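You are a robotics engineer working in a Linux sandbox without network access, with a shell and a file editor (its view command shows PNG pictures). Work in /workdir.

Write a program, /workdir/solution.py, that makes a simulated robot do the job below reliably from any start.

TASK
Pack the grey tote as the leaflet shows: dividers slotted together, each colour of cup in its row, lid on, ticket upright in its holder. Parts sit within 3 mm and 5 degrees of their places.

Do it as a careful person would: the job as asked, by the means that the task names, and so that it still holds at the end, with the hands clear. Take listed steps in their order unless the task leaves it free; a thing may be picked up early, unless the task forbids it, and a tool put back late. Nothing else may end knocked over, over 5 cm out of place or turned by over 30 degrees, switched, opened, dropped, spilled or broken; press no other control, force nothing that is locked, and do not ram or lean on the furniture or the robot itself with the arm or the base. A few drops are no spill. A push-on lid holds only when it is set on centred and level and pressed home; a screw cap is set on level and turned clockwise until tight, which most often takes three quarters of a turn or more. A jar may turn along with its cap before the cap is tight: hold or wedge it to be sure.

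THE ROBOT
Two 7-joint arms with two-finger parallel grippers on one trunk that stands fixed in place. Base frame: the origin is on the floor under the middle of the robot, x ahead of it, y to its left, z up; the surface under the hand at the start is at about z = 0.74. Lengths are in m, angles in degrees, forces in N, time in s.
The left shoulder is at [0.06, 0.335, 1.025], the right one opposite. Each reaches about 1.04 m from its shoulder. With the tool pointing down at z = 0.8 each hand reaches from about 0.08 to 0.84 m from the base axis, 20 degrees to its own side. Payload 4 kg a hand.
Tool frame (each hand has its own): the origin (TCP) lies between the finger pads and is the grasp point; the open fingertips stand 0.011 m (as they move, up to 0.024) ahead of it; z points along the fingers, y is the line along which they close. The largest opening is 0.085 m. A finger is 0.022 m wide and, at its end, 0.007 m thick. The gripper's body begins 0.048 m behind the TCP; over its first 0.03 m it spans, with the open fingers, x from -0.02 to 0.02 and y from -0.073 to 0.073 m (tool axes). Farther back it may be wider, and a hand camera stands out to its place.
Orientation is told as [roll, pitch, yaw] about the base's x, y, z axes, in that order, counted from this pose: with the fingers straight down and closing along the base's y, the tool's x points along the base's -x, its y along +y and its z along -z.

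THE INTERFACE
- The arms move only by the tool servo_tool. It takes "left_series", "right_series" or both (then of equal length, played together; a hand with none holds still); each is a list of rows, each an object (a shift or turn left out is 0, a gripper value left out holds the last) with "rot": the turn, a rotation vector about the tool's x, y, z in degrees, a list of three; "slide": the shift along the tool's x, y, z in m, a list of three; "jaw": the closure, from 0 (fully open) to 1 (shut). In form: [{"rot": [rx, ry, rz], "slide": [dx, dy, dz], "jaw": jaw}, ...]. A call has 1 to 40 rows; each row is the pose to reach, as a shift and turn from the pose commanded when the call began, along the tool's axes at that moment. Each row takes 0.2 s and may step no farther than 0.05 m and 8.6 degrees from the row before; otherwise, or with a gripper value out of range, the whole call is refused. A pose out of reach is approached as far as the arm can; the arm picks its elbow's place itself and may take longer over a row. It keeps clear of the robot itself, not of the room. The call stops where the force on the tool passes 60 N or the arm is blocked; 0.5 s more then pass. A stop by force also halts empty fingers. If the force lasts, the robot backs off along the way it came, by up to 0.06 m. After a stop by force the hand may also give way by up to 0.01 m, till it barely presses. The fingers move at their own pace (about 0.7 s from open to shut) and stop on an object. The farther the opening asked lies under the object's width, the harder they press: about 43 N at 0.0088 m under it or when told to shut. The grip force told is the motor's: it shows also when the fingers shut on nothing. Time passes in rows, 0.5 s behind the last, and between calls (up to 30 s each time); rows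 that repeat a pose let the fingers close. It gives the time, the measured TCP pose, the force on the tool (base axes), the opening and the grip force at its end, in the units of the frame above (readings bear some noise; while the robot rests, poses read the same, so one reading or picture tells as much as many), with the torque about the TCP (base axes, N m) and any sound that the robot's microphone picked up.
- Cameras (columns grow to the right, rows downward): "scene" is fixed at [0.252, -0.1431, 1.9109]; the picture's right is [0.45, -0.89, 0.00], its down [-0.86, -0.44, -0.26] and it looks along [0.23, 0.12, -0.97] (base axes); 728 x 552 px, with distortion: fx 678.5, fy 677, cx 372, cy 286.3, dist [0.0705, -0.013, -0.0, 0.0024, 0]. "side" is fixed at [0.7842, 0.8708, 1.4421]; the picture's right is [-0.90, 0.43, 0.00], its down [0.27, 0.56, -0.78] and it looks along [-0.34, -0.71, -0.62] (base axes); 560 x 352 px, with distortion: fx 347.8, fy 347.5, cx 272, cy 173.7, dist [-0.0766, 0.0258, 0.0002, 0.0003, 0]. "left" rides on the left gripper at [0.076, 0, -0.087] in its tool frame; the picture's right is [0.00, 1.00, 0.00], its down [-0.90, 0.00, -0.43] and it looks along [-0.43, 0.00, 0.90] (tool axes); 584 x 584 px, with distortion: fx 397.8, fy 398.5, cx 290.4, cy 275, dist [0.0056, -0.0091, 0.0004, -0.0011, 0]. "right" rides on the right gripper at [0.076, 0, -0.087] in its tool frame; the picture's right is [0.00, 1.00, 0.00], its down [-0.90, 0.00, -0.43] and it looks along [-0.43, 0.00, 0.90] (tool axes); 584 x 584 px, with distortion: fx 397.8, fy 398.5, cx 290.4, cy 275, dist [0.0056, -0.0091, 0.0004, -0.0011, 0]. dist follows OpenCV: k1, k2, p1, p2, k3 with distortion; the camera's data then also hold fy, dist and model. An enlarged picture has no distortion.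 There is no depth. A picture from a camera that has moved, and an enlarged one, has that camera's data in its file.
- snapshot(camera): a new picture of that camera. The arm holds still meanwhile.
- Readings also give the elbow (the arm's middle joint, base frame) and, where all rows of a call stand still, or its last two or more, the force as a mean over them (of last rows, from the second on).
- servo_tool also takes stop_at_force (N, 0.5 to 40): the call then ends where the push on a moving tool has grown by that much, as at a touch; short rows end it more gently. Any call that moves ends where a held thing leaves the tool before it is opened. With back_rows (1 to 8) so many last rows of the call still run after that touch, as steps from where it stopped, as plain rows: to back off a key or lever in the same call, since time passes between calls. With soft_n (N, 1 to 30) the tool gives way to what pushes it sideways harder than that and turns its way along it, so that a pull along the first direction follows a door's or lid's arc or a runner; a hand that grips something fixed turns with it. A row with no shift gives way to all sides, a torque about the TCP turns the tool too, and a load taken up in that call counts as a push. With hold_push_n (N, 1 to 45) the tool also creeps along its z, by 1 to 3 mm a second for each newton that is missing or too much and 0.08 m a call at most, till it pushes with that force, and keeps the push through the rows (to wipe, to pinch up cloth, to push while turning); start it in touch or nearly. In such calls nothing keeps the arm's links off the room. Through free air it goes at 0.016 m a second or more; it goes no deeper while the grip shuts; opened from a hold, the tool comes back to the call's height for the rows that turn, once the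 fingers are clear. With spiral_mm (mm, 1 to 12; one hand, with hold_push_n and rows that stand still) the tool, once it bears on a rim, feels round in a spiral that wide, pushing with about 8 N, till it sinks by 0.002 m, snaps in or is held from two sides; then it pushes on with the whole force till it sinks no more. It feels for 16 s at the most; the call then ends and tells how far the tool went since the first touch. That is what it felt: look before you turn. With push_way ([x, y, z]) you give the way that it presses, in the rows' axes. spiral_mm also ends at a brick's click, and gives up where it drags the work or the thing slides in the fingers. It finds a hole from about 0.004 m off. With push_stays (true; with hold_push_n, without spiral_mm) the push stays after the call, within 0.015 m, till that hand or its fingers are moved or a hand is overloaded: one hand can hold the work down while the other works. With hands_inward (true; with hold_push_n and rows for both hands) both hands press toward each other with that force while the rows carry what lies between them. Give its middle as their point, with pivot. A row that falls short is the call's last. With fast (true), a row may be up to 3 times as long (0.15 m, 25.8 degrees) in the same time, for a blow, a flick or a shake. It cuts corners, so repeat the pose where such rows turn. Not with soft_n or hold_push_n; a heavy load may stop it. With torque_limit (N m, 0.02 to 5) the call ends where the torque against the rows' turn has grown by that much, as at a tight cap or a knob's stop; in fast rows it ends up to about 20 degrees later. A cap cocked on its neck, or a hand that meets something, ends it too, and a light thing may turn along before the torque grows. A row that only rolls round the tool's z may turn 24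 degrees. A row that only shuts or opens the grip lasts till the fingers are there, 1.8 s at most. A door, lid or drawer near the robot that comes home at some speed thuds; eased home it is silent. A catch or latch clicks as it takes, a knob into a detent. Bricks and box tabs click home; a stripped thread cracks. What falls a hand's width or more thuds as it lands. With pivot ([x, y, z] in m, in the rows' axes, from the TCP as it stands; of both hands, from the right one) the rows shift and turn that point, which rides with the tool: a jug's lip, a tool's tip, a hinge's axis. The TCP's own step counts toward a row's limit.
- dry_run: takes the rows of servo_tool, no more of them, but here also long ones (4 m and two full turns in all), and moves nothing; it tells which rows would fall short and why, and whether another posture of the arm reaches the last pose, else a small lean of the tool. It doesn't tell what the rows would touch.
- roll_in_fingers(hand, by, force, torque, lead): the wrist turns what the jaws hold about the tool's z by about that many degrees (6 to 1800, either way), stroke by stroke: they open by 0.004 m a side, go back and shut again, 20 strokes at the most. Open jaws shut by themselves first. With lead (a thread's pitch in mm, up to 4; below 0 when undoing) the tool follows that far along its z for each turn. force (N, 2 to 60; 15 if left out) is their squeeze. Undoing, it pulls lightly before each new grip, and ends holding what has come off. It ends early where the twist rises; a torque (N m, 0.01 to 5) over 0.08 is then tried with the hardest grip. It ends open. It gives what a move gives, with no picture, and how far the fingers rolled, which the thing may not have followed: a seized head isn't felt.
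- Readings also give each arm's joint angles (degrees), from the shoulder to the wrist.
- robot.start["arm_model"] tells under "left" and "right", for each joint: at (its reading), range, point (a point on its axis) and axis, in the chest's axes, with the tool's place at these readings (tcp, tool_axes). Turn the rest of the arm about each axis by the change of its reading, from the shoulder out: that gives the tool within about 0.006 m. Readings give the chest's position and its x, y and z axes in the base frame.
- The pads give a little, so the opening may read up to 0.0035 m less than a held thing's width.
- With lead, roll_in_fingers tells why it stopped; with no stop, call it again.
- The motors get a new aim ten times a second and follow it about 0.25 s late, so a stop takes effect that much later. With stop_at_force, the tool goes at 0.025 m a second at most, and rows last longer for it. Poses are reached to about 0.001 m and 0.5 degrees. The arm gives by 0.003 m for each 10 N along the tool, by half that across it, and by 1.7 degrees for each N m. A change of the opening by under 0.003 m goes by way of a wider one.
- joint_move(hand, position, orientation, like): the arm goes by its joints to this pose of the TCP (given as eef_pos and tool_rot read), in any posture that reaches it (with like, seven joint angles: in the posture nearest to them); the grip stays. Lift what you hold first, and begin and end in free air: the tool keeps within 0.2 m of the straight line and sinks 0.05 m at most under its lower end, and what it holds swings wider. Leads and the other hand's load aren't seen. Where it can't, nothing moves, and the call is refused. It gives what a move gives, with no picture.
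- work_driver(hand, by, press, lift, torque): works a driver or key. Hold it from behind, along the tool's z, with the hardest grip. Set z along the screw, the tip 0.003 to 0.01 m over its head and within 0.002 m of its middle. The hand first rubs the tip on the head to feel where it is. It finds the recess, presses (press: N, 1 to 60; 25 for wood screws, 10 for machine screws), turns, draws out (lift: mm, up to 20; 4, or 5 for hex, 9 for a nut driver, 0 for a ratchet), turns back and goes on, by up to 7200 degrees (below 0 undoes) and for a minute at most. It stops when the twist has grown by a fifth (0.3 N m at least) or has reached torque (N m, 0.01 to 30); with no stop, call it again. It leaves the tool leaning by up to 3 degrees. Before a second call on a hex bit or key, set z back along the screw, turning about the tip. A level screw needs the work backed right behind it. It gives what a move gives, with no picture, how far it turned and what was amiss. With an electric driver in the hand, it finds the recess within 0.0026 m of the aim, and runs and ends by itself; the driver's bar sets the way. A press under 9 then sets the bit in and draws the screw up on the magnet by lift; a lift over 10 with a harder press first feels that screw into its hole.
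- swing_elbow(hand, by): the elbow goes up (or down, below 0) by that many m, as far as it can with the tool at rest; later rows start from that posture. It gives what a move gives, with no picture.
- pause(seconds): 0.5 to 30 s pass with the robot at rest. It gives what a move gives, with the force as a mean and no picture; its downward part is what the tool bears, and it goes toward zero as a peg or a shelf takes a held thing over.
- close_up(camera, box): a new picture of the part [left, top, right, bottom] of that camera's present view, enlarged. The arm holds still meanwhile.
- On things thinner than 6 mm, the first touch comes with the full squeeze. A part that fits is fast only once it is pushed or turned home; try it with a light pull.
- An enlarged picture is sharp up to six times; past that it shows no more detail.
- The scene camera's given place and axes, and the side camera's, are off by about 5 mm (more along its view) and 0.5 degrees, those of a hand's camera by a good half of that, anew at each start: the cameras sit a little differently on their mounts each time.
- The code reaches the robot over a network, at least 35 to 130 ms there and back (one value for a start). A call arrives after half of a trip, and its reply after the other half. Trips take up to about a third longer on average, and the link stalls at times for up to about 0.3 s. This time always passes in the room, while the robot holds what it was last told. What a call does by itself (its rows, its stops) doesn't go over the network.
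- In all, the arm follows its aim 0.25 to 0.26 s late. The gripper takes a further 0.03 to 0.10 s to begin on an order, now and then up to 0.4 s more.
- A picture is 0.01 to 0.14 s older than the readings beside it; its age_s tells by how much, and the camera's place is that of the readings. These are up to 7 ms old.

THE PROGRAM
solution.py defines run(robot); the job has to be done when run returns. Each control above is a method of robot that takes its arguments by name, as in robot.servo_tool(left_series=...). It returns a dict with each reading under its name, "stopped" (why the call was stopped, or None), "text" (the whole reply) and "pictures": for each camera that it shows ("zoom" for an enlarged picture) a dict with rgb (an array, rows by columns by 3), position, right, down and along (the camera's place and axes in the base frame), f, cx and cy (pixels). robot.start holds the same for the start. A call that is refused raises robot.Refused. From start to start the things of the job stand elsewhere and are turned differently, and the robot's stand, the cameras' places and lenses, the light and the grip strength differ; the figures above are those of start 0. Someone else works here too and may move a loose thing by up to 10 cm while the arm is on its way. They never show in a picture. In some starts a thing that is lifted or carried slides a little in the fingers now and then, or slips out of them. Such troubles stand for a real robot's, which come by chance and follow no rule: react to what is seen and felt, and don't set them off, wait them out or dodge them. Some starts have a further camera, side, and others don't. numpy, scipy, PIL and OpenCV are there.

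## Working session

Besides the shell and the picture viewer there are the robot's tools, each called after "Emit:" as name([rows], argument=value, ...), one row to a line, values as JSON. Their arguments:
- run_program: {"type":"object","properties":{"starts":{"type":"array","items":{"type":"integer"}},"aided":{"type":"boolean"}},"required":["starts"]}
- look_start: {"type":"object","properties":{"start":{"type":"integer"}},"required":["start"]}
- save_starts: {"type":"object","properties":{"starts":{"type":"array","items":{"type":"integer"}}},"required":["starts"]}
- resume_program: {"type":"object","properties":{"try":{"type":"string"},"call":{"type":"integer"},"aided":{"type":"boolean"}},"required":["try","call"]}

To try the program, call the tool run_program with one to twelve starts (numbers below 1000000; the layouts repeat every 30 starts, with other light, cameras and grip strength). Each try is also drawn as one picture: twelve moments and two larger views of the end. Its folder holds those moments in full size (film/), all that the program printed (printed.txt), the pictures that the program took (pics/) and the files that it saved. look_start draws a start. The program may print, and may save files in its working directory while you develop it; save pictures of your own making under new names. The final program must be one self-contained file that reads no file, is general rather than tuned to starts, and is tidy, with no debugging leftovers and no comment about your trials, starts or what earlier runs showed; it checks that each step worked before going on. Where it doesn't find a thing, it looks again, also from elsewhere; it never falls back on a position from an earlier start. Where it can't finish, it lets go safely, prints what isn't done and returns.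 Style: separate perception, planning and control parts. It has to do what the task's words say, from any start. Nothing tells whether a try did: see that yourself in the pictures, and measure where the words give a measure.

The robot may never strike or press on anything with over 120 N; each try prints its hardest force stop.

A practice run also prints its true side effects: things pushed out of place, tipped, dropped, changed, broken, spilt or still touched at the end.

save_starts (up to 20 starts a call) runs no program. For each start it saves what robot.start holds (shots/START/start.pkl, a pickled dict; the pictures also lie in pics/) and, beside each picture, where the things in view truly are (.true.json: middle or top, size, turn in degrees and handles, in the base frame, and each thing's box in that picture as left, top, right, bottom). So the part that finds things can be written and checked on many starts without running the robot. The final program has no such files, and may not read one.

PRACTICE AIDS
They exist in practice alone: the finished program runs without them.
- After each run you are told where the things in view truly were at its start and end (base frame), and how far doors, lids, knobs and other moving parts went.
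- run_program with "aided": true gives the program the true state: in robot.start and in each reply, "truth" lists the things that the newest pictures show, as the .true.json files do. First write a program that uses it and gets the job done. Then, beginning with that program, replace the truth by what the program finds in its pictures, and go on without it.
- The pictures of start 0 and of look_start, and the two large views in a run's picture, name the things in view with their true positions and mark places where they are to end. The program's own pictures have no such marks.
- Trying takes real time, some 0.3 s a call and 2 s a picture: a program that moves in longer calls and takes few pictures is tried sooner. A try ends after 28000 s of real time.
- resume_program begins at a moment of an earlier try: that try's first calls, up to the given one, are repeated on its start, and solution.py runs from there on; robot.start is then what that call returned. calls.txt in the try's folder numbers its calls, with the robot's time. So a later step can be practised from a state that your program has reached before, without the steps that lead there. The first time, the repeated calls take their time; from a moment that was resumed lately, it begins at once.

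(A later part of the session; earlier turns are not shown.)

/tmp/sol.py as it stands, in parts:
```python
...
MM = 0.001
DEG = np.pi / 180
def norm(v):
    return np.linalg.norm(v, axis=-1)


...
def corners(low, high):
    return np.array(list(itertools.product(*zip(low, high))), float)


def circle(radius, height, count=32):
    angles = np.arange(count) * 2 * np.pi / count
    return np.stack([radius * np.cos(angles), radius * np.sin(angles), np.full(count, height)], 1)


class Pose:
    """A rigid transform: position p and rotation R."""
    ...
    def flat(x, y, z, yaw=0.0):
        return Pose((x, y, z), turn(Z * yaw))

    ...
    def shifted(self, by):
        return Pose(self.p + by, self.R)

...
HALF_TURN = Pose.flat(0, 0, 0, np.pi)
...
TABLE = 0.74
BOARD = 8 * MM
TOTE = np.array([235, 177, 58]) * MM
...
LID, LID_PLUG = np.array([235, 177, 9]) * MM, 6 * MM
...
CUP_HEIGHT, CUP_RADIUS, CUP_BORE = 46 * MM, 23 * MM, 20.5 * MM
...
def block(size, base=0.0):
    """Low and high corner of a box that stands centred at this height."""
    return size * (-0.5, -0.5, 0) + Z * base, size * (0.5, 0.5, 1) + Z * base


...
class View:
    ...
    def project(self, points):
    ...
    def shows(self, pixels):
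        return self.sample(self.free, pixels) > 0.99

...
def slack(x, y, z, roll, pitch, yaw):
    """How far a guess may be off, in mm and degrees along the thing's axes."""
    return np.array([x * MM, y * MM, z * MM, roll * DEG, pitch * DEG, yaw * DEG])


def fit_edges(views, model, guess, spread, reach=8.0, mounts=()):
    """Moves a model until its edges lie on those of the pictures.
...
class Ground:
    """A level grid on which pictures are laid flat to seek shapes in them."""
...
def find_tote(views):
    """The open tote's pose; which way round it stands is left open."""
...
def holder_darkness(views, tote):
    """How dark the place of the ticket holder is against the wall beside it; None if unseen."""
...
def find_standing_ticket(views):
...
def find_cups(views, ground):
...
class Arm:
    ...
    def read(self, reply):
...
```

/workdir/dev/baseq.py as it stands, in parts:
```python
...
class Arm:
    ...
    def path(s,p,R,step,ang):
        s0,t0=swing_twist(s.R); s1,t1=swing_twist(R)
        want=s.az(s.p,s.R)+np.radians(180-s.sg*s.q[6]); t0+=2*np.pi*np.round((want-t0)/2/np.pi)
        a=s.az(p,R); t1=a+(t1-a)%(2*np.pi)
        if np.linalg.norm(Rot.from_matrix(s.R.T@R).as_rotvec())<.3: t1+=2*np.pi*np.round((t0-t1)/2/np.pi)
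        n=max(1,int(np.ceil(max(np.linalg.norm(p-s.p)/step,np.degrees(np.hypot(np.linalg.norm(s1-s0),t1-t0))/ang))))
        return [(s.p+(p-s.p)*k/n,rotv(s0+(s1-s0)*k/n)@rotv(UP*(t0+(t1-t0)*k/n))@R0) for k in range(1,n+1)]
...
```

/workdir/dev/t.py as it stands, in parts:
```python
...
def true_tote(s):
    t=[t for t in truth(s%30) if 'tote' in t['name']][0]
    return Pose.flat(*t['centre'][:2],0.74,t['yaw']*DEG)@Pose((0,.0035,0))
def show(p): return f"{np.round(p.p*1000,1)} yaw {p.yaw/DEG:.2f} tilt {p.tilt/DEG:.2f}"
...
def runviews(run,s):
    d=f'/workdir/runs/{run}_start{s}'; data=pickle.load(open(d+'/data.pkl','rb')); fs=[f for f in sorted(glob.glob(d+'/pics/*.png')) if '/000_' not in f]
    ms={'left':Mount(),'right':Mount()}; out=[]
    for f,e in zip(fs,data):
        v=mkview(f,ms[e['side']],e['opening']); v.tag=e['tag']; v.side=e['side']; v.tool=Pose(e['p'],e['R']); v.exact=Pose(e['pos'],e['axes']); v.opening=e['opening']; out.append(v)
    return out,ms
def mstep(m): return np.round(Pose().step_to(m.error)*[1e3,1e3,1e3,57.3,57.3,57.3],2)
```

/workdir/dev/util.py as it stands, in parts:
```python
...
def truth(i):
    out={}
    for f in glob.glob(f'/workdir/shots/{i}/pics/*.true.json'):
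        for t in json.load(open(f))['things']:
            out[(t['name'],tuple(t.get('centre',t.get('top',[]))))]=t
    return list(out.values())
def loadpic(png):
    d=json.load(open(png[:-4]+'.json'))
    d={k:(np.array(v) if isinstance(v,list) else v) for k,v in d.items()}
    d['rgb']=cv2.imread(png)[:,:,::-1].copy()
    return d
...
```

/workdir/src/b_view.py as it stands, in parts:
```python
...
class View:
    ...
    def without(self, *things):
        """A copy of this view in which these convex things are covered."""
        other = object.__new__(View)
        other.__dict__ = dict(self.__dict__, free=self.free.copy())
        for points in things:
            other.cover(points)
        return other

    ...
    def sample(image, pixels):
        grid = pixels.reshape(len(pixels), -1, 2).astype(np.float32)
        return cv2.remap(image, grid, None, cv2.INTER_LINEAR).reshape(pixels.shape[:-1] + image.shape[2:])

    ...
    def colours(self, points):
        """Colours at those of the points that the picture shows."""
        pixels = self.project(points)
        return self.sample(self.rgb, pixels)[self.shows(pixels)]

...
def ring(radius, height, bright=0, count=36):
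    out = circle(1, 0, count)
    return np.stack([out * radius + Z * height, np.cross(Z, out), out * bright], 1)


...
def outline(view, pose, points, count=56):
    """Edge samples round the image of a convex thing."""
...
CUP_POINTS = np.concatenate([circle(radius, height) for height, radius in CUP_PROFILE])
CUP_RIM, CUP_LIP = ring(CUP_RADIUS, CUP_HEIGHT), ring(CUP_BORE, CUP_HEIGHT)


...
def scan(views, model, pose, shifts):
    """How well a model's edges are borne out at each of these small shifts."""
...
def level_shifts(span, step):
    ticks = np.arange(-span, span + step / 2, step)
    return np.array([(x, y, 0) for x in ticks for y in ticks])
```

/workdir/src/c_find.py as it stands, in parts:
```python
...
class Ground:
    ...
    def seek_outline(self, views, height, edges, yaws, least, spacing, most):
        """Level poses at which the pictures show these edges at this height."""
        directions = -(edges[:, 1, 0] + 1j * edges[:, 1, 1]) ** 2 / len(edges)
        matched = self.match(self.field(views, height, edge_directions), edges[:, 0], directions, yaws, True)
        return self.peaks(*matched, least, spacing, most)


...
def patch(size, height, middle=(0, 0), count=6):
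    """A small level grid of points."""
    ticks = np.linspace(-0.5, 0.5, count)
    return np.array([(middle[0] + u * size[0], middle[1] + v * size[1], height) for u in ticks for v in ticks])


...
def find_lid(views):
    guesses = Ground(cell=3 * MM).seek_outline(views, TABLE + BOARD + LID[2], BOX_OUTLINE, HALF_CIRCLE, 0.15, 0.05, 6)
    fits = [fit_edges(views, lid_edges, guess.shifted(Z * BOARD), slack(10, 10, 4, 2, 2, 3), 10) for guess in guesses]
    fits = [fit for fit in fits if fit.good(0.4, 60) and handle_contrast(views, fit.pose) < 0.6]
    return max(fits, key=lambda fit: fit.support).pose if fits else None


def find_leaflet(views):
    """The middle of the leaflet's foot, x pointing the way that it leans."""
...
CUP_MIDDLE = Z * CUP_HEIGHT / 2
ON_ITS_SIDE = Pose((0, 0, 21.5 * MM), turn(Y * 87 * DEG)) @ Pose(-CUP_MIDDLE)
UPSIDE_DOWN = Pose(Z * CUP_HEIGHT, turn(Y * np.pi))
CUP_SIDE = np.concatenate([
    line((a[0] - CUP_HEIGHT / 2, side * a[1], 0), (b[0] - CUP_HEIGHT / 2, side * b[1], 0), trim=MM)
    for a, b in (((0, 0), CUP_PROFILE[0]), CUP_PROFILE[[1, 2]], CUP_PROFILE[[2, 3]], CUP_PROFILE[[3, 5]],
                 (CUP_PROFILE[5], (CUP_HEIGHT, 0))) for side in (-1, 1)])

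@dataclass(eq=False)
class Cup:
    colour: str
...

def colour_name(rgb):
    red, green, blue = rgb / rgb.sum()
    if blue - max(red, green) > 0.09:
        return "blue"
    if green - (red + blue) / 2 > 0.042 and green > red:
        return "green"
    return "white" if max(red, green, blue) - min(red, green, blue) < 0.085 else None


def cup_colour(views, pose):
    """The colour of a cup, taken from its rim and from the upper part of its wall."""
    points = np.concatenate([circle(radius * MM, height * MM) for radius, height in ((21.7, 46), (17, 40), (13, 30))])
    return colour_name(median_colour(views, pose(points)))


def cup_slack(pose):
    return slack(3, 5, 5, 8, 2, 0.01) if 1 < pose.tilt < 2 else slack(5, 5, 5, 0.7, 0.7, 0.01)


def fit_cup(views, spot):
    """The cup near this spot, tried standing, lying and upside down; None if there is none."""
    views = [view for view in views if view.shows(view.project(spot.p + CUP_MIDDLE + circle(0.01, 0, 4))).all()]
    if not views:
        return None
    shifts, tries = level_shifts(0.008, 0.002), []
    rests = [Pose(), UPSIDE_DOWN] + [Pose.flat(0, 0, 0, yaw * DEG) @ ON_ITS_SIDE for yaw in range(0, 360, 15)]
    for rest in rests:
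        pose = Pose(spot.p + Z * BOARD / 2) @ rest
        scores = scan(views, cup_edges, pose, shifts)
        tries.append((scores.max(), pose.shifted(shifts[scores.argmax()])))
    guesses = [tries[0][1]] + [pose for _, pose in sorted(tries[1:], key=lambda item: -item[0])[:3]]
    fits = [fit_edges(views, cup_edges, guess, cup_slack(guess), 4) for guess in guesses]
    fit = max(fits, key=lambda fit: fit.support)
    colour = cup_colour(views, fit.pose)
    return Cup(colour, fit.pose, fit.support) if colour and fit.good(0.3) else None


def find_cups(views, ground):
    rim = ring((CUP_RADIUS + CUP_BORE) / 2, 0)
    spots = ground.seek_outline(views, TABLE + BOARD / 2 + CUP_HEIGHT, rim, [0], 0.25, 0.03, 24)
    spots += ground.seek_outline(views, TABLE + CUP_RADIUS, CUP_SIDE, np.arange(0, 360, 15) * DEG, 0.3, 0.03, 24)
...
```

View /workdir/v/a.png

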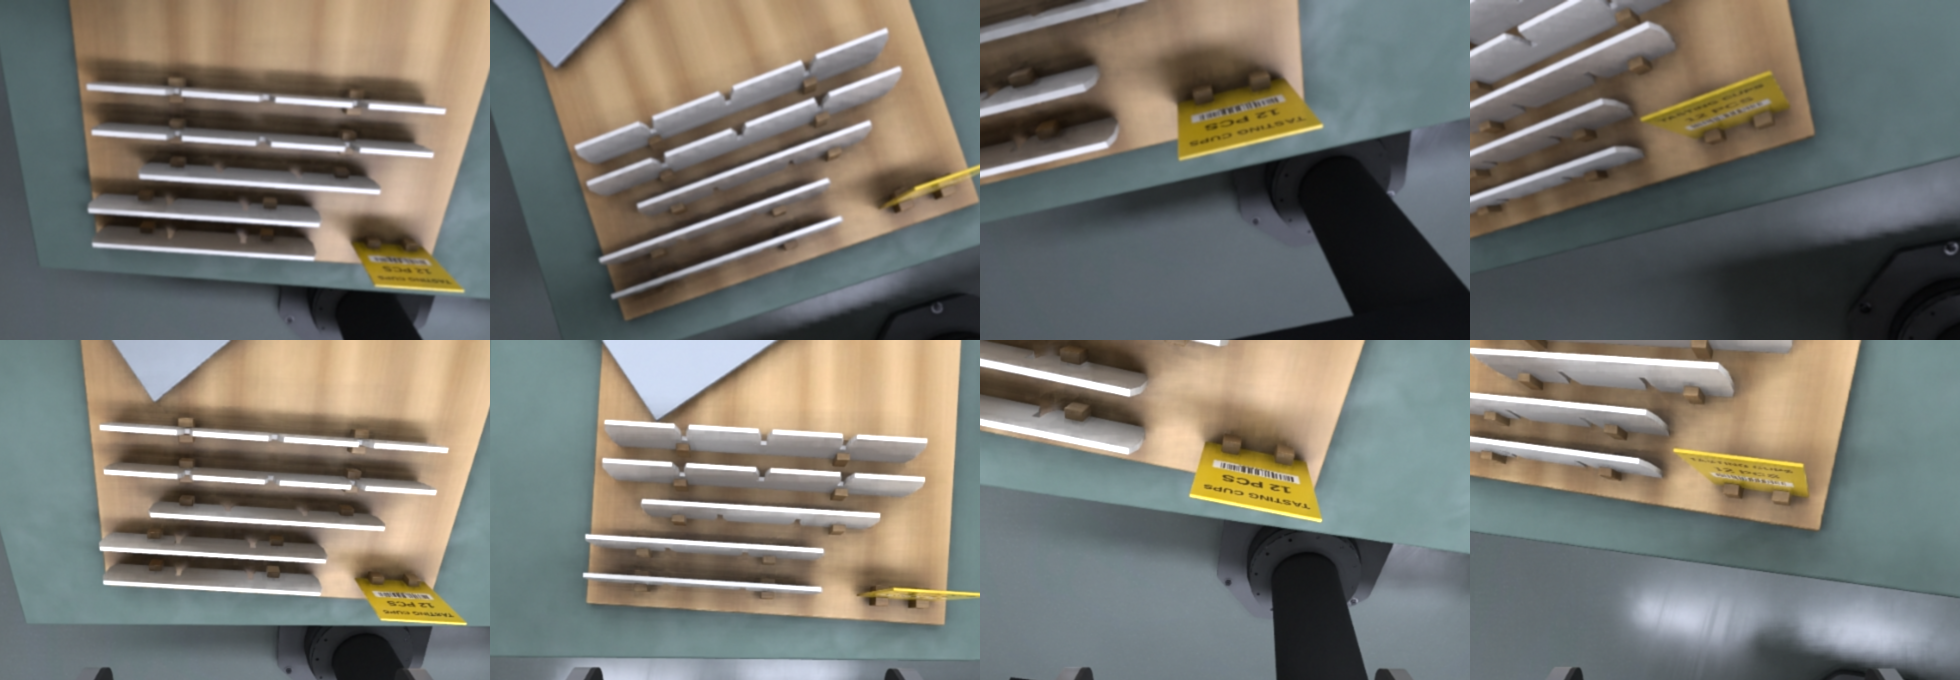

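```bash
cd /workdir && cat > /tmp/t2.py <<'E'
import sys; sys.path.insert(0,'/workdir/dev')
from t import *
for s in map(int,sys.argv[1:]):
    vs,ms=runviews('013',s); sv=[v for v in vs if v.tag=='survey']; t0=time.time()
    tote=find_tote(sv); t1=time.time()
    cal=[v for v in vs if v.tag=='cal']
    f=fit_edges(cal+sv,tote_edges,tote,slack(6,6,0.3,.05,.05,2),12,list(ms.values())); t2=time.time()
    print(s,'tote',show(f.pose),'true',show(true_tote(s)),round(f.support,2),mstep(ms['left']),mstep(ms['right']),f't {t1-t0:.1f} {t2-t1:.1f}')
    print('   per view',[round(fit_edges([v],tote_edges,f.pose,slack(.01,.01,.01,.01,.01,.01),2).support,2) for v in cal+sv])
    print('   holder',holder_darkness(cal+sv,f.pose),holder_darkness(cal+sv,f.pose@HALF_TURN))
    tk=find_standing_ticket(sv[:3]); print('   ticket',tk and show(tk)); 
    tk=find_standing_ticket([v for v in vs if v.tag in('ticket','rack')]); print('   ticket',tk and show(tk)); 
    t0=time.time(); cups=find_cups(sv[2:],Ground()); tr=[t for t in truth(s) if 'cup' in t['name']]
    print('   cups',len(cups),f'{time.time()-t0:.1f}s')
    for c in cups:
        t=min(tr,key=lambda t:norm(np.array(t['centre'])-c.middle)); e=c.middle-t['centre']
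        if norm(e)>.004 or t['name'][:4]!=c.colour[:4] or abs(t['tilt']-c.pose.tilt/DEG)>15 or c.support<.7: print('     ',c.colour,np.round(c.middle,3),round(c.pose.tilt/DEG),round(c.support,2),(t['name'],t['tilt'],np.round(e*1000)) if norm(e)<.03 else '?')
    for t in tr:
        if all(norm(np.array(t['centre'])-c.middle)>.02 for c in cups): print('      MISSED',t['name'],t['centre'],t['tilt'])
E
python3 /tmp/t2.py 1 4 6 > /tmp/o1 & python3 /tmp/t2.py 11 15 19 > /tmp/o2; wait; cat /tmp/o1 /tmp/o2
```

```text
1 tote [584.8 -16.7 739.6] yaw 24.71 tilt 0.03 true [585.5 -15.8 740. ] yaw 25.00 tilt 0.00 0.93 [ 1.94  0.7   5.36 -0.15 -0.03  0.04] [ 4.23 -1.69 -1.04 -0.03  0.26  0.09] t 1.0 0.5
   per view [np.float64(1.0), np.float64(0.99), np.float64(1.0), np.float64(1.0), np.float64(1.0), np.float64(1.0), np.float64(0.36), np.float64(0.93), np.float64(0.99), np.float64(1.0), np.float64(1.0), np.float64(0.66), np.float64(0.0), np.float64(0.0), np.float64(0.97), np.float64(0.83), np.float64(0.0), np.float64(1.0), np.float64(1.0)]
   holder 0.7045665383338928 None
   ticket None
   ticket [443.8 241.  747.7] yaw 90.42 tilt 0.40
   cups 24 13.2s
      green [ 0.69 -0.42  0.77] 0 0.69 ('green tasting cup', 0, array([ 2., -0., -5.]))
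      green [ 0.49 -0.18  0.76] 86 0.69 ('green tasting cup', 86, array([-1.,  0.,  2.]))
      white [ 0.73 -0.53  0.76] 87 0.68 ('white tasting cup', 86, array([-1.,  0.,  3.]))
      blue [ 0.86 -0.42  0.77] 180 0.66 ?
      blue [ 0.83 -0.34  0.77] 87 0.66 ('blue tasting cup', 86, array([ 4., -6.,  5.]))
      white [ 0.66 -0.24  0.77] 0 0.64 ('white tasting cup', 0, array([ 1.,  1., -2.]))
      blue [ 0.42 -0.35  0.77] 0 0.63 ?
      white [ 0.52 -0.53  0.76] 88 0.62 ('white tasting cup', 86, array([-0.,  0.,  2.]))
      blue [ 0.56 -0.36  0.77] 0 0.59 ('blue tasting cup', 0, array([-0., -0.,  1.]))
      green [ 0.57 -0.24  0.77] 0 0.53 ('green tasting cup', 0, array([ 0., -1., -4.]))
      white [ 0.24 -0.12  0.77] 87 0.52 ?
      white [0.94 0.04 0.77] 87 0.5 ?
      white [0.96 0.2  0.77] 87 0.49 ?
      white [0.94 0.12 0.77] 87 0.46 ?
      white [1.05 0.02 0.77] 87 0.46 ?
      white [0.26 0.11 0.77] 88 0.43 ?
      white [0.99 0.03 0.77] 87 0.41 ?
      white [0.85 0.15 0.77] 87 0.4 ?
      white [ 0.82 -0.13  0.77] 87 0.38 ?
      white [0.73 0.29 0.77] 87 0.36 ?
      white [ 0.84 -0.02  0.77] 87 0.35 ?
      white [ 0.95 -0.21  0.77] 87 0.3 ?
4 tote [692.1 -12.5 740. ] yaw 85.06 tilt 0.05 true [692.5 -12.3 740. ] yaw -95.00 tilt 0.00 0.93 [-4.72  3.36 -2.16 -0.36 -0.   -0.15] [ 3.23  1.75 -0.42  0.    0.09  0.09] t 1.4 0.5
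   per view [np.float64(0.94), np.float64(0.76), np.float64(1.0), np.float64(1.0), np.float64(0.98), np.float64(1.0), np.float64(0.97), np.float64(0.99), np.float64(1.0), np.float64(1.0), np.float64(1.0), np.float64(0.34), np.float64(0.0), np.float64(0.0), np.float64(1.0), np.float64(0.75), np.float64(0.0), np.float64(1.0), np.float64(1.0)]
   holder None None
   ticket None
   ticket [494.6 216.  748.6] yaw 86.59 tilt 0.31
   cups 26 11.8s
      blue [ 0.63 -0.54  0.77] 0 0.81 ?
      blue [ 0.59 -0.43  0.77] 0 0.69 ?
      white [ 0.61 -0.24  0.77] 0 0.66 ('white tasting cup', 0, array([-1., -1., -1.]))
      green [ 0.67 -0.35  0.77] 0 0.62 ('green tasting cup', 0, array([ 2.,  1., -3.]))
      white [ 0.99 -0.03  0.77] 87 0.52 ?
      white [1.   0.02 0.77] 87 0.52 ?
      white [ 0.24 -0.12  0.77] 88 0.5 ?
      white [ 0.42 -0.44  0.77] 88 0.48 ?
      white [0.98 0.1  0.77] 88 0.46 ?
      white [0.26 0.11 0.77] 88 0.45 ?
      white [ 0.88 -0.14  0.76] 87 0.44 ?
      white [0.92 0.08 0.77] 87 0.43 ?
      white [0.9  0.13 0.77] 180 0.41 ?
      white [1.   0.14 0.77] 87 0.39 ?
      white [0.76 0.24 0.77] 87 0.39 ?
      white [ 1.06 -0.07  0.77] 87 0.39 ?
      white [ 0.96 -0.07  0.77] 87 0.38 ?
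      white [ 0.89 -0.04  0.76] 87 0.38 ?
6 tote [684.3 -43.6 738.5] yaw 79.02 tilt 0.05 true [683.6 -43.3 740. ] yaw 79.00 tilt 0.00 0.95 [ 1.89  1.15  0.08 -0.31  0.12  0.23] [ 0.18  1.36 -1.96  0.15 -0.07  0.15] t 1.5 0.6
   per view [np.float64(0.39), np.float64(0.96), np.float64(1.0), np.float64(1.0), np.float64(0.88), np.float64(1.0), np.float64(0.99), np.float64(0.98), np.float64(1.0), np.float64(1.0), np.float64(1.0), np.float64(0.99), np.float64(0.0), np.float64(0.0), np.float64(0.89), np.float64(0.85), np.float64(0.0), np.float64(1.0), np.float64(0.99)]
   holder None None
   ticket [487.3 159.4 747.6] yaw 88.73 tilt 0.60
   ticket [486.8 158.  747.5] yaw 88.80 tilt 0.62
   cups 27 12.8s
      white [ 0.85 -0.59  0.77] 87 0.81 ('white tasting cup', 0, array([ 4., -3.,  2.]))
      green [ 0.52 -0.11  0.76] 0 0.69 ('green tasting cup', 0, array([ 1.,  1., -0.]))
      blue [ 0.47 -0.5   0.77] 180 0.66 ('blue tasting cup', 0, array([ 1., -4.,  4.]))
      green [ 0.88 -0.44  0.77] 180 0.61 ('green tasting cup', 0, array([ 8., -3.,  4.]))
      white [ 0.95 -0.41  0.77] 180 0.57 ('white tasting cup', 0, array([ 9., -2.,  2.]))
      blue [ 0.74 -0.41  0.77] 0 0.56 ?
      white [ 0.92 -0.24  0.77] 87 0.54 ?
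      white [ 0.99 -0.    0.77] 87 0.54 ?
      blue [ 0.51 -0.22  0.76] 0 0.51 ('blue tasting cup', 0, array([ 1., -0.,  0.]))
      white [ 1.02 -0.17  0.77] 87 0.5 ?
      white [ 1.   -0.27  0.77] 87 0.5 ?
      white [ 1.01 -0.22  0.77] 87 0.48 ?
      white [0.99 0.07 0.77] 87 0.46 ?
      white [ 1.03 -0.3   0.77] 86 0.46 ?
      white [ 0.24 -0.12  0.77] 87 0.46 ?
      white [ 0.92 -0.09  0.77] 87 0.42 ?
      white [ 1.03 -0.09  0.77] 87 0.41 ?
      white [0.26 0.11 0.77] 88 0.41 ?
      green [ 0.91 -0.13  0.77] 87 0.39 ?
      blue [ 0.77 -0.29  0.77] 87 0.38 ?
      white [1.03 0.09 0.77] 87 0.35 ?
      white [0.9  0.01 0.77] 180 0.32 ?
      white [ 0.42 -0.45  0.77] 87 0.3 ?
11 tote [706.2 -52.8 739.4] yaw 1.84 tilt 0.01 true [706.1 -52.5 740. ] yaw -178.00 tilt 0.00 0.93 [ 0.25  1.19 -2.24 -0.35  0.04 -0.01] [ 1.31 -0.8  -2.43  0.39  0.63  0.11] t 1.0 0.6
   per view [np.float64(1.0), np.float64(1.0), np.float64(1.0), np.float64(1.0), np.float64(0.13), np.float64(1.0), np.float64(0.93), np.float64(0.86), np.float64(1.0), np.float64(0.97), np.float64(1.0), np.float64(0.99), np.float64(0.0), np.float64(0.0), np.float64(0.93), np.float64(0.95), np.float64(1.0), np.float64(1.0), np.float64(1.0)]
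   holder 0.9968270063400269 0.7102915048599243
   ticket None
   ticket [490.1 220.4 747.5] yaw 85.69 tilt 0.71
   cups 23 11.7s
      blue [ 0.63 -0.59  0.77] 0 0.87 ?
      white [ 0.71 -0.5   0.77] 180 0.82 ('white tasting cup', 0, array([ 4., -5., -4.]))
      blue [ 0.81 -0.22  0.76] 0 0.78 ?
      green [ 0.65 -0.34  0.77] 0 0.66 ('green tasting cup', 0, array([-0., -2., -2.]))
      green [ 0.64 -0.47  0.77] 0 0.65 ('green tasting cup', 0, array([ 2., -0., -4.]))
      green [ 0.51 -0.33  0.77] 0 0.62 ('green tasting cup', 0, array([ 1.,  1., -3.]))
      blue [ 0.88 -0.41  0.77] 87 0.55 ('blue tasting cup', 86, array([-1., -1.,  4.]))
      white [ 1.01 -0.06  0.77] 87 0.54 ?
      white [ 1.04 -0.01  0.77] 87 0.5 ?
      white [0.92 0.09 0.77] 87 0.48 ?
      white [ 0.89 -0.16  0.76] 87 0.47 ?
      white [ 0.24 -0.12  0.77] 88 0.46 ?
      white [1.01 0.07 0.77] 87 0.45 ?
      white [0.26 0.11 0.77] 88 0.43 ?
      white [ 0.42 -0.46  0.77] 87 0.41 ?
      white [0.94 0.06 0.77] 87 0.41 ?
      white [ 0.91 -0.06  0.76] 87 0.38 ?
      white [0.73 0.24 0.77] 87 0.38 ?
15 tote [531.3 -17.1 739.9] yaw 93.17 tilt 0.02 true [531.5 -17.2 740. ] yaw 93.00 tilt 0.00 0.93 [-1.51  1.3   2.49 -0.14  0.15  0.12] [-0.03  2.87  0.42  0.05 -0.15  0.2 ] t 1.5 0.6
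   per view [np.float64(0.55), np.float64(1.0), np.float64(1.0), np.float64(1.0), np.float64(1.0), np.float64(0.99), np.float64(1.0), np.float64(0.6), np.float64(0.9), np.float64(1.0), np.float64(1.0), np.float64(0.8), np.float64(0.0), np.float64(0.0), np.float64(1.0), np.float64(1.0), np.float64(0.0), np.float64(1.0), np.float64(1.0)]
   holder None None
   ticket [396.2 211.7 750.7] yaw 90.10 tilt 0.54
   ticket [395.4 209.6 748.2] yaw 90.10 tilt 1.15
   cups 25 13.0s
      green [ 0.49 -0.51  0.77] 0 0.79 ('green tasting cup', 0, array([-0.,  1.,  5.]))
      white [ 0.46 -0.2   0.77] 0 0.7 ('white tasting cup', 0, array([-0., -0.,  2.]))
      white [ 0.69 -0.53  0.76] 87 0.68 ('white tasting cup', 86, array([-0.,  1.,  3.]))
      blue [ 0.54 -0.19  0.76] 0 0.66 ?
      blue [ 0.66 -0.35  0.77] 0 0.65 ('blue tasting cup', 0, array([-0., -0.,  0.]))
      green [ 0.67 -0.24  0.77] 0 0.63 ('green tasting cup', 0, array([-0., -1., -3.]))
      green [ 0.45 -0.31  0.77] 0 0.63 ('green tasting cup', 0, array([-1., -2., -3.]))
      blue [ 0.5  -0.38  0.77] 0 0.55 ('blue tasting cup', 0, array([-2.,  0., -5.]))
      white [ 0.24 -0.12  0.77] 87 0.54 ?
      white [ 0.77 -0.06  0.77] 87 0.52 ?
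      white [1.1  0.03 0.77] 87 0.52 ?
      white [ 0.76 -0.2   0.77] 87 0.46 ?
      white [ 0.76 -0.1   0.77] 87 0.45 ?
      white [ 1.1  -0.03  0.77] 86 0.45 ?
      white [1.06 0.1  0.77] 87 0.43 ?
      blue [ 0.57 -0.34  0.77] 0 0.42 ?
      white [0.26 0.11 0.77] 88 0.41 ?
      white [ 0.34 -0.02  0.77] 87 0.39 ?
      white [0.66 0.25 0.77] 87 0.38 ?
      white [0.76 0.07 0.77] 180 0.37 ?
      white [1.01 0.08 0.77] 87 0.36 ?
      white [0.67 0.34 0.77] 87 0.32 ?
19 tote [766.  404.6 737.1] yaw 93.61 tilt 0.00 true [656.5  95.9 740. ] yaw -91.00 tilt 0.00 0.63 [-0.35 -1.02 -0.47  0.12 -0.06 -0.02] [-2.34 -0.24 -0.89 -0.03 -0.31  0.21] t 1.5 0.4
   per view [np.float64(0.0), np.float64(0.0), np.float64(0.0), np.float64(0.33), np.float64(0.29), np.float64(0.0), np.float64(0.0), np.float64(0.44), np.float64(0.0), np.float64(0.46), np.float64(0.0), np.float64(0.0), np.float64(0.86), np.float64(0.62), np.float64(0.0), np.float64(0.0), np.float64(0.0), np.float64(0.83), np.float64(0.0)]
   holder None 1.0810571908950806
   ticket None
   ticket [561.2 306.  747.8] yaw 93.73 tilt 0.30
   cups 25 15.1s
      blue [ 1.   -0.34  0.77] 0 0.72 ('blue tasting cup', 0, array([1., 2., 4.]))
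      green [ 0.73 -0.08  0.77] 0 0.7 ('green tasting cup', 0, array([1., 4., 5.]))
      blue [ 0.98 -0.21  0.77] 0 0.68 ?
      white [ 0.99 -0.01  0.77] 87 0.66 ?
      white [ 0.68 -0.43  0.77] 0 0.66 ('white tasting cup', 0, array([2., 2., 3.]))
      white [ 0.78 -0.41  0.76] 0 0.64 ('white tasting cup', 0, array([3., 0., 1.]))
      white [ 0.85 -0.16  0.77] 0 0.62 ('white tasting cup', 0, array([ 2.,  2., -1.]))
      green [ 0.65 -0.24  0.77] 0 0.62 ('green tasting cup', 0, array([-1.,  3., -0.]))
      white [ 0.56 -0.24  0.77] 0 0.58 ('white tasting cup', 0, array([ 0.,  1., -1.]))
      white [ 1.09 -0.04  0.77] 87 0.57 ?
      white [0.95 0.24 0.77] 87 0.57 ?
      white [ 1.07 -0.08  0.77] 88 0.55 ?
      white [0.97 0.08 0.77] 87 0.52 ?
      green [ 0.66 -0.34  0.77] 0 0.51 ('green tasting cup', 0, array([-1.,  2., -1.]))
      green [ 0.75 -0.31  0.77] 0 0.51 ('green tasting cup', 0, array([ 5.,  2., -1.]))
      white [1.06 0.08 0.77] 87 0.5 ?
      blue [0.99 0.14 0.77] 87 0.5 ?
      white [0.61 0.23 0.77] 87 0.5 ?
      white [ 0.99 -0.06  0.77] 87 0.46 ?
      blue [ 0.57 -0.07  0.77] 0 0.45 ('blue tasting cup', 0, array([4., 2., 4.]))
      white [ 0.24 -0.11  0.77] 88 0.45 ?
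      white [0.95 0.18 0.77] 87 0.45 ?
      blue [ 0.64 -0.08  0.77] 0 0.44 ?
      white [0.26 0.1  0.77] 88 0.42 ?
      white [0.73 0.32 0.77] 87 0.34 ?
```

```bash
cd /workdir && cat > /tmp/t3.py <<'E'
import sys; sys.path.insert(0,'/workdir/dev')
from t import *
rows=[]
for s in (1,4,6,11,15,19):
    vs,ms=runviews('013',s); sv=[v for v in vs if v.tag=='survey']; row=[]
    for t in [t for t in truth(s) if 'cup' in t['name']]:
        k=0
        for v in sv:
            p=v.project(np.array([t['centre']]))
            if v.shows(p)[0] and k<2:
                k+=1; row.append(cv2.resize(cv2.getRectSubPix(loadpic(v.name)['rgb'][:,:,::-1].copy(),(70,70),tuple(map(float,p[0]))),None,fx=1.6,fy=1.6,interpolation=cv2.INTER_CUBIC))
    row=(row+[0*row[0]]*17)[:17]; rows.append(np.hstack(row))
cv2.imwrite('v/a.png',np.vstack(rows))
E
python3 /tmp/t3.py
```

```text
(no output)
```

View /workdir/v/a.png

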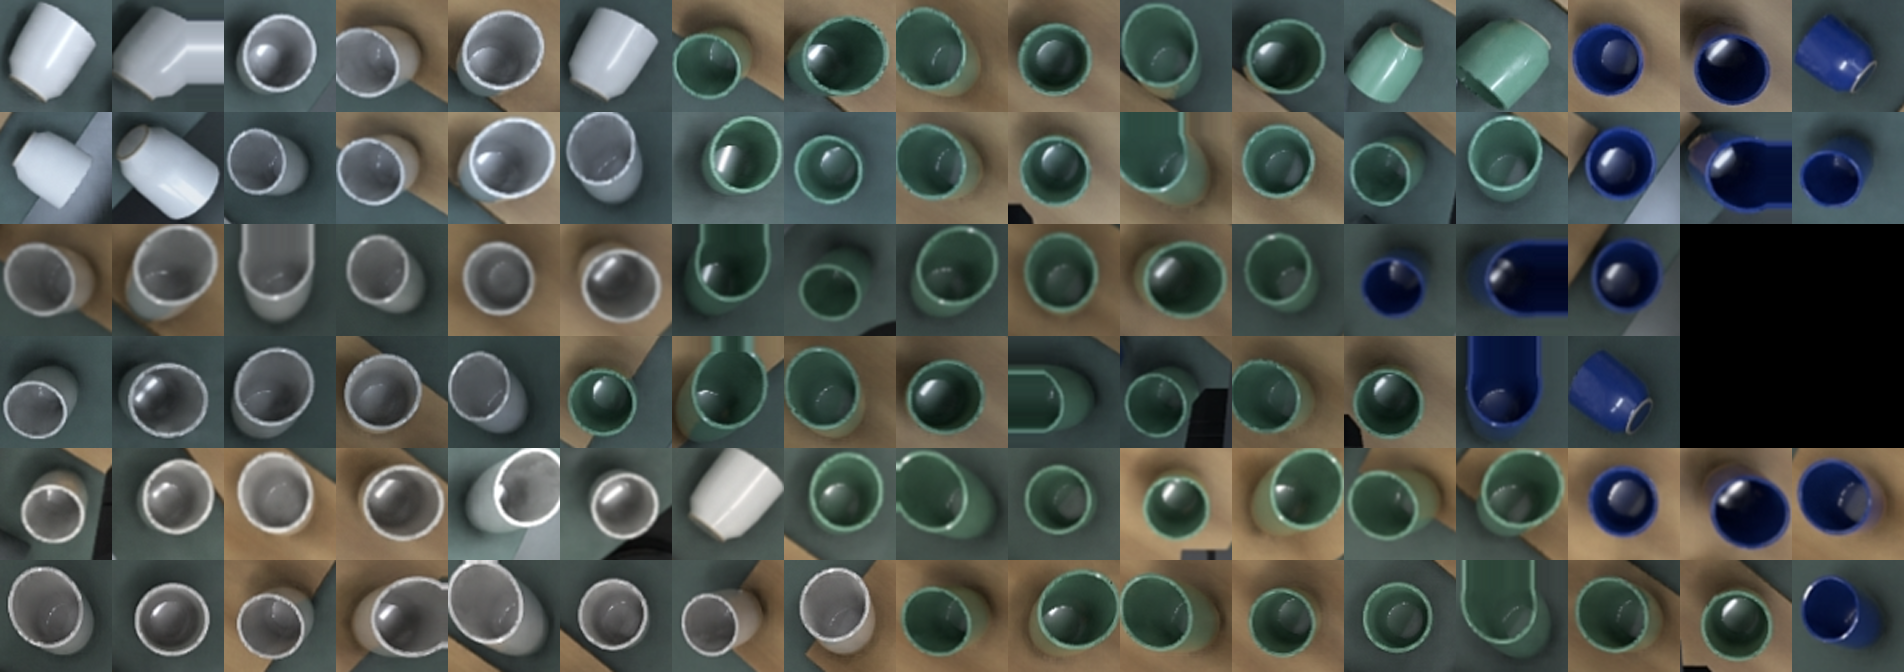

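```bash
cd /workdir && python3 - <<'E'
import re
p='src/c_find.py'; s=open(p).read()
i=s.index('@dataclass(eq=False)\nclass Cup:')
s=s[:i]+'''def colour_name(rgb):
    red, green, blue = rgb / rgb.sum()
    if blue - max(red, green) > 0.1:
        return "blue"
    if green - (red + blue) / 2 > 0.038 and green > red:
        return "green"
    return "white" if max(red, green, blue) - min(red, green, blue) < 0.085 else None


def paired_colours(views, pixel_pairs):
    """Colours at two sets of pixels in each view, where it shows both of a pair."""
    pairs = []
    for view in views:
        pixels = np.stack(pixel_pairs(view), 1)
        pairs.append(view.sample(view.rgb, pixels)[view.shows(pixels).all(1)])
    return np.moveaxis(np.concatenate(pairs), 1, 0)


def rim_evidence(views, pose):
    """Colour of a standing cup, and the share of its rim that is lighter than the hollow."""
    rings = [pose(circle(radius * MM, CUP_HEIGHT, 48)) for radius in (21.7, 17.5)]
    rim, hollow = paired_colours(views, lambda view: [view.project(points) for points in rings])
    if len(rim) < 20:
        return None, 0.0
    return colour_name(np.median(rim + hollow, 0)), np.mean(rim.max(1) > 1.1 * hollow.max(1))


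def body_evidence(views, pose):
    """Colour of a cup seen from outside, and how well its body stands out as one patch."""
    def inside_and_outside(view):
        border, middle = view.project(pose(outline(view, pose, CUP_POINTS)[:, 0])), view.project(pose(CUP_MIDDLE))
        return [middle + (border - middle) * share for share in (0.72, 1.2)]

    inside, outside = (np.log(colours + 12) for colours in paired_colours(views, inside_and_outside))
    if len(inside) < 25:
        return None, 0.0
    body = np.median(inside, 0)
    name = colour_name(np.exp(body) - 12)
    if name == "blue":
        inside, outside = (colours[:, 2] - colours[:, 0] for colours in (inside, outside))
        return name, np.mean(inside > outside + 0.3)
    return name, np.mean(inside[:, 1:].mean(1) > outside[:, 1:].mean(1) + 0.15)


def cup_slack(pose):
    return slack(3, 5, 5, 8, 2, 0.01) if 1 < pose.tilt < 2 else slack(5, 5, 4, 0.3, 0.3, 0.01)


def scanned(views, model, poses, span):
    """Each pose at its best small level shift, the best borne out first."""
    shifts, tries = level_shifts(span, 0.002), []
    for pose in poses:
        scores = scan(views, model, pose, shifts)
        tries.append((scores.max(), pose.shifted(shifts[scores.argmax()])))
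    return [pose for _, pose in sorted(tries, key=lambda item: -item[0])]


def standing_cup(views, guess, span=0.008):
    guesses = scanned(views, cup_rim_edges, [guess.shifted(Z * z) for z in (-BOARD / 2, BOARD / 2)], span)
    fit = fit_edges(views, cup_rim_edges, guesses[0], cup_slack(guess), 4)
    colour, evidence = rim_evidence(views, fit.pose)
    return colour, fit.pose, evidence * fit.support ** 0.5


def fallen_cup(views, guesses, span=0.008):
    fits = [fit_edges(views, cup_edges, guess, cup_slack(guess), 4)
            for guess in scanned(views, cup_edges, guesses, span)[:3]]
    fit = max(fits, key=lambda fit: fit.support)
    colour, evidence = body_evidence(views, fit.pose)
    return colour, fit.pose, evidence * fit.support ** 0.5


def find_cups(views, ground, hidden=()):
    """The cups on the table, but for those whose image falls on one of the hidden solids."""
    sights = [view.without(*hidden) for view in views]
    rim = ring((CUP_RADIUS + CUP_BORE) / 2, 0)
    spots = ground.seek_outline(views, TABLE + BOARD / 2 + CUP_HEIGHT, rim, [0], 0.22, 0.03, 40)
    spots += ground.seek_outline(views, TABLE + CUP_RADIUS, CUP_SIDE, np.arange(0, 360, 15) * DEG, 0.28, 0.03, 40)
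    fallen = [UPSIDE_DOWN] + [Pose.flat(0, 0, 0, yaw * DEG) @ ON_ITS_SIDE for yaw in range(0, 360, 15)]
    found = []
    for spot in spots:
        foot = Pose(spot.p + Z * BOARD / 2)
        probe = foot(circle(0.008, 0.7 * CUP_HEIGHT, 4))
        showing = [view for view, sight in zip(views, sights) if sight.shows(view.project(probe)).all()]
        if showing and all(norm(foot(CUP_MIDDLE) - pose(CUP_MIDDLE)) > 0.03 for _, pose, score in found if score > 0.7):
            found.append(standing_cup(showing, foot))
            if found[-1][2] < 0.6:
                found.append(fallen_cup(showing, [foot @ rest for rest in fallen]))
    cups = []
    for colour, pose, score in sorted(found, key=lambda item: -item[2]):
        if colour and score > 0.3 and all(norm(pose(CUP_MIDDLE) - other(CUP_MIDDLE)) > 0.038 for _, other, _ in cups):
            cups.append((colour, pose, score))
    return cups
'''
open(p,'w').write(s)
p='src/b_view.py'; s=open(p).read()
s=s.replace("ring(CUP_BORE, CUP_HEIGHT)\n","ring(CUP_BORE, CUP_HEIGHT, 1)\n")
open(p,'w').write(s)
E
cat > /tmp/t2.py <<'E'
import sys; sys.path.insert(0,'/workdir/dev')
from t import *
for s in map(int,sys.argv[1:]):
    vs,ms=runviews('013',s); sv=[v for v in vs if v.tag=='survey']; t0=time.time()
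    cal=[v for v in vs if v.tag=='cal']
    f=fit_edges(cal+sv,tote_edges,true_tote(s),slack(6,6,0.3,.05,.05,2),12,list(ms.values()))
    lid=find_lid(sv); lf=find_leaflet(sv)
    hid=[f.pose(corners(*block(TOTE))),lid(corners(*block(LID))),lf(np.array([(x,y,z) for x,z in((0,0),(.155,.26),(.155,0)) for y in(-.205,.205)]))]
    t0=time.time(); cups=find_cups(sv[2:],Ground((.68,-.2),(.40,.50)),hid); tr=[t for t in truth(s) if 'cup' in t['name']]
    print(s,'   cups',len(cups),f'{time.time()-t0:.1f}s',[round(float(c[2]),2) for c in cups])
    for col,p,sc in cups:
        m=p(CUP_MIDDLE); t=min(tr,key=lambda t:norm(np.array(t['centre'])-m)); e=m-t['centre']
        if norm(e)>.005 or t['name'][:4]!=col[:4] or abs(t['tilt']-p.tilt/DEG)>15 or sc<.7: print('     ',col,np.round(m,3),round(p.tilt/DEG),round(sc,2),(t['name'],t['tilt'],np.round(e*1000)) if norm(e)<.03 else '?')
    for t in tr:
        if all(norm(np.array(t['centre'])-c[1](CUP_MIDDLE))>.02 for c in cups): print('      MISSED',t['name'],t['centre'],t['tilt'])
E
python3 /tmp/t2.py 1 4 6 > /tmp/o1 & python3 /tmp/t2.py 11 15 19 > /tmp/o2; wait; cat /tmp/o1 /tmp/o2
```

```text
1    cups 13 5.3s [0.99, 0.98, 0.95, 0.91, 0.9, 0.88, 0.83, 0.79, 0.76, 0.76, 0.76, 0.75, 0.33]
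      blue [ 0.85 -0.42  0.77] 0 0.91 ?
      blue [ 0.42 -0.35  0.76] 0 0.76 ?
      blue [ 0.83 -0.34  0.77] 87 0.75 ('blue tasting cup', 86, array([ 4., -6.,  5.]))
      white [ 0.94 -0.22  0.77] 87 0.33 ?
4    cups 14 5.8s [0.99, 0.98, 0.98, 0.98, 0.94, 0.91, 0.89, 0.87, 0.84, 0.84, 0.83, 0.8, 0.53, 0.42]
      blue [ 0.63 -0.54  0.76] 0 0.98 ?
      blue [ 0.59 -0.43  0.77] 0 0.84 ?
      white [ 0.42 -0.44  0.77] 88 0.53 ?
      white [ 0.42 -0.18  0.77] 87 0.42 ?
6    cups 13 3.3s [0.92, 0.91, 0.91, 0.9, 0.88, 0.85, 0.85, 0.83, 0.82, 0.79, 0.78, 0.76, 0.37]
      white [ 0.84 -0.59  0.77] 0 0.92 ('white tasting cup', 0, array([-2.,  3.,  8.]))
      green [ 0.7  -0.59  0.77] 0 0.9 ('green tasting cup', 0, array([1., 3., 6.]))
      blue [ 0.77 -0.29  0.77] 0 0.85 ?
      blue [ 0.74 -0.41  0.77] 0 0.83 ?
      green [ 0.87 -0.44  0.77] 0 0.78 ('green tasting cup', 0, array([-3., -0.,  8.]))
      white [ 0.42 -0.45  0.77] 87 0.37 ?
11    cups 13 3.9s [1.0, 1.0, 0.99, 0.99, 0.98, 0.97, 0.97, 0.96, 0.95, 0.94, 0.94, 0.62, 0.47]
      blue [ 0.81 -0.22  0.76] 0 0.96 ?
      white [ 0.71 -0.5   0.77] 0 0.95 ('white tasting cup', 0, array([ 1., -1., -6.]))
      blue [ 0.63 -0.59  0.76] 0 0.94 ?
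      blue [ 0.88 -0.41  0.77] 87 0.62 ('blue tasting cup', 86, array([-1., -1.,  4.]))
      white [ 0.42 -0.46  0.77] 87 0.47 ?
15    cups 16 12.2s [0.99, 0.97, 0.97, 0.95, 0.92, 0.91, 0.88, 0.88, 0.87, 0.81, 0.75, 0.73, 0.43, 0.4, 0.33, 0.33]
      blue [ 0.54 -0.19  0.76] 0 0.87 ?
      blue [ 0.57 -0.34  0.77] 0 0.73 ?
      blue [ 0.43 -0.66  0.77] 87 0.43 ?
      white [ 0.76 -0.15  0.77] 87 0.4 ?
      white [ 0.76 -0.1   0.76] 0 0.33 ?
      white [ 0.76 -0.06  0.77] 0 0.33 ?
19    cups 13 3.5s [0.98, 0.96, 0.96, 0.96, 0.96, 0.95, 0.95, 0.95, 0.94, 0.92, 0.9, 0.9, 0.44]
      blue [ 0.64 -0.08  0.76] 0 0.96 ?
      blue [ 0.98 -0.21  0.77] 0 0.9 ?
      white [ 0.72 -0.67  0.77] 87 0.44 ?
```

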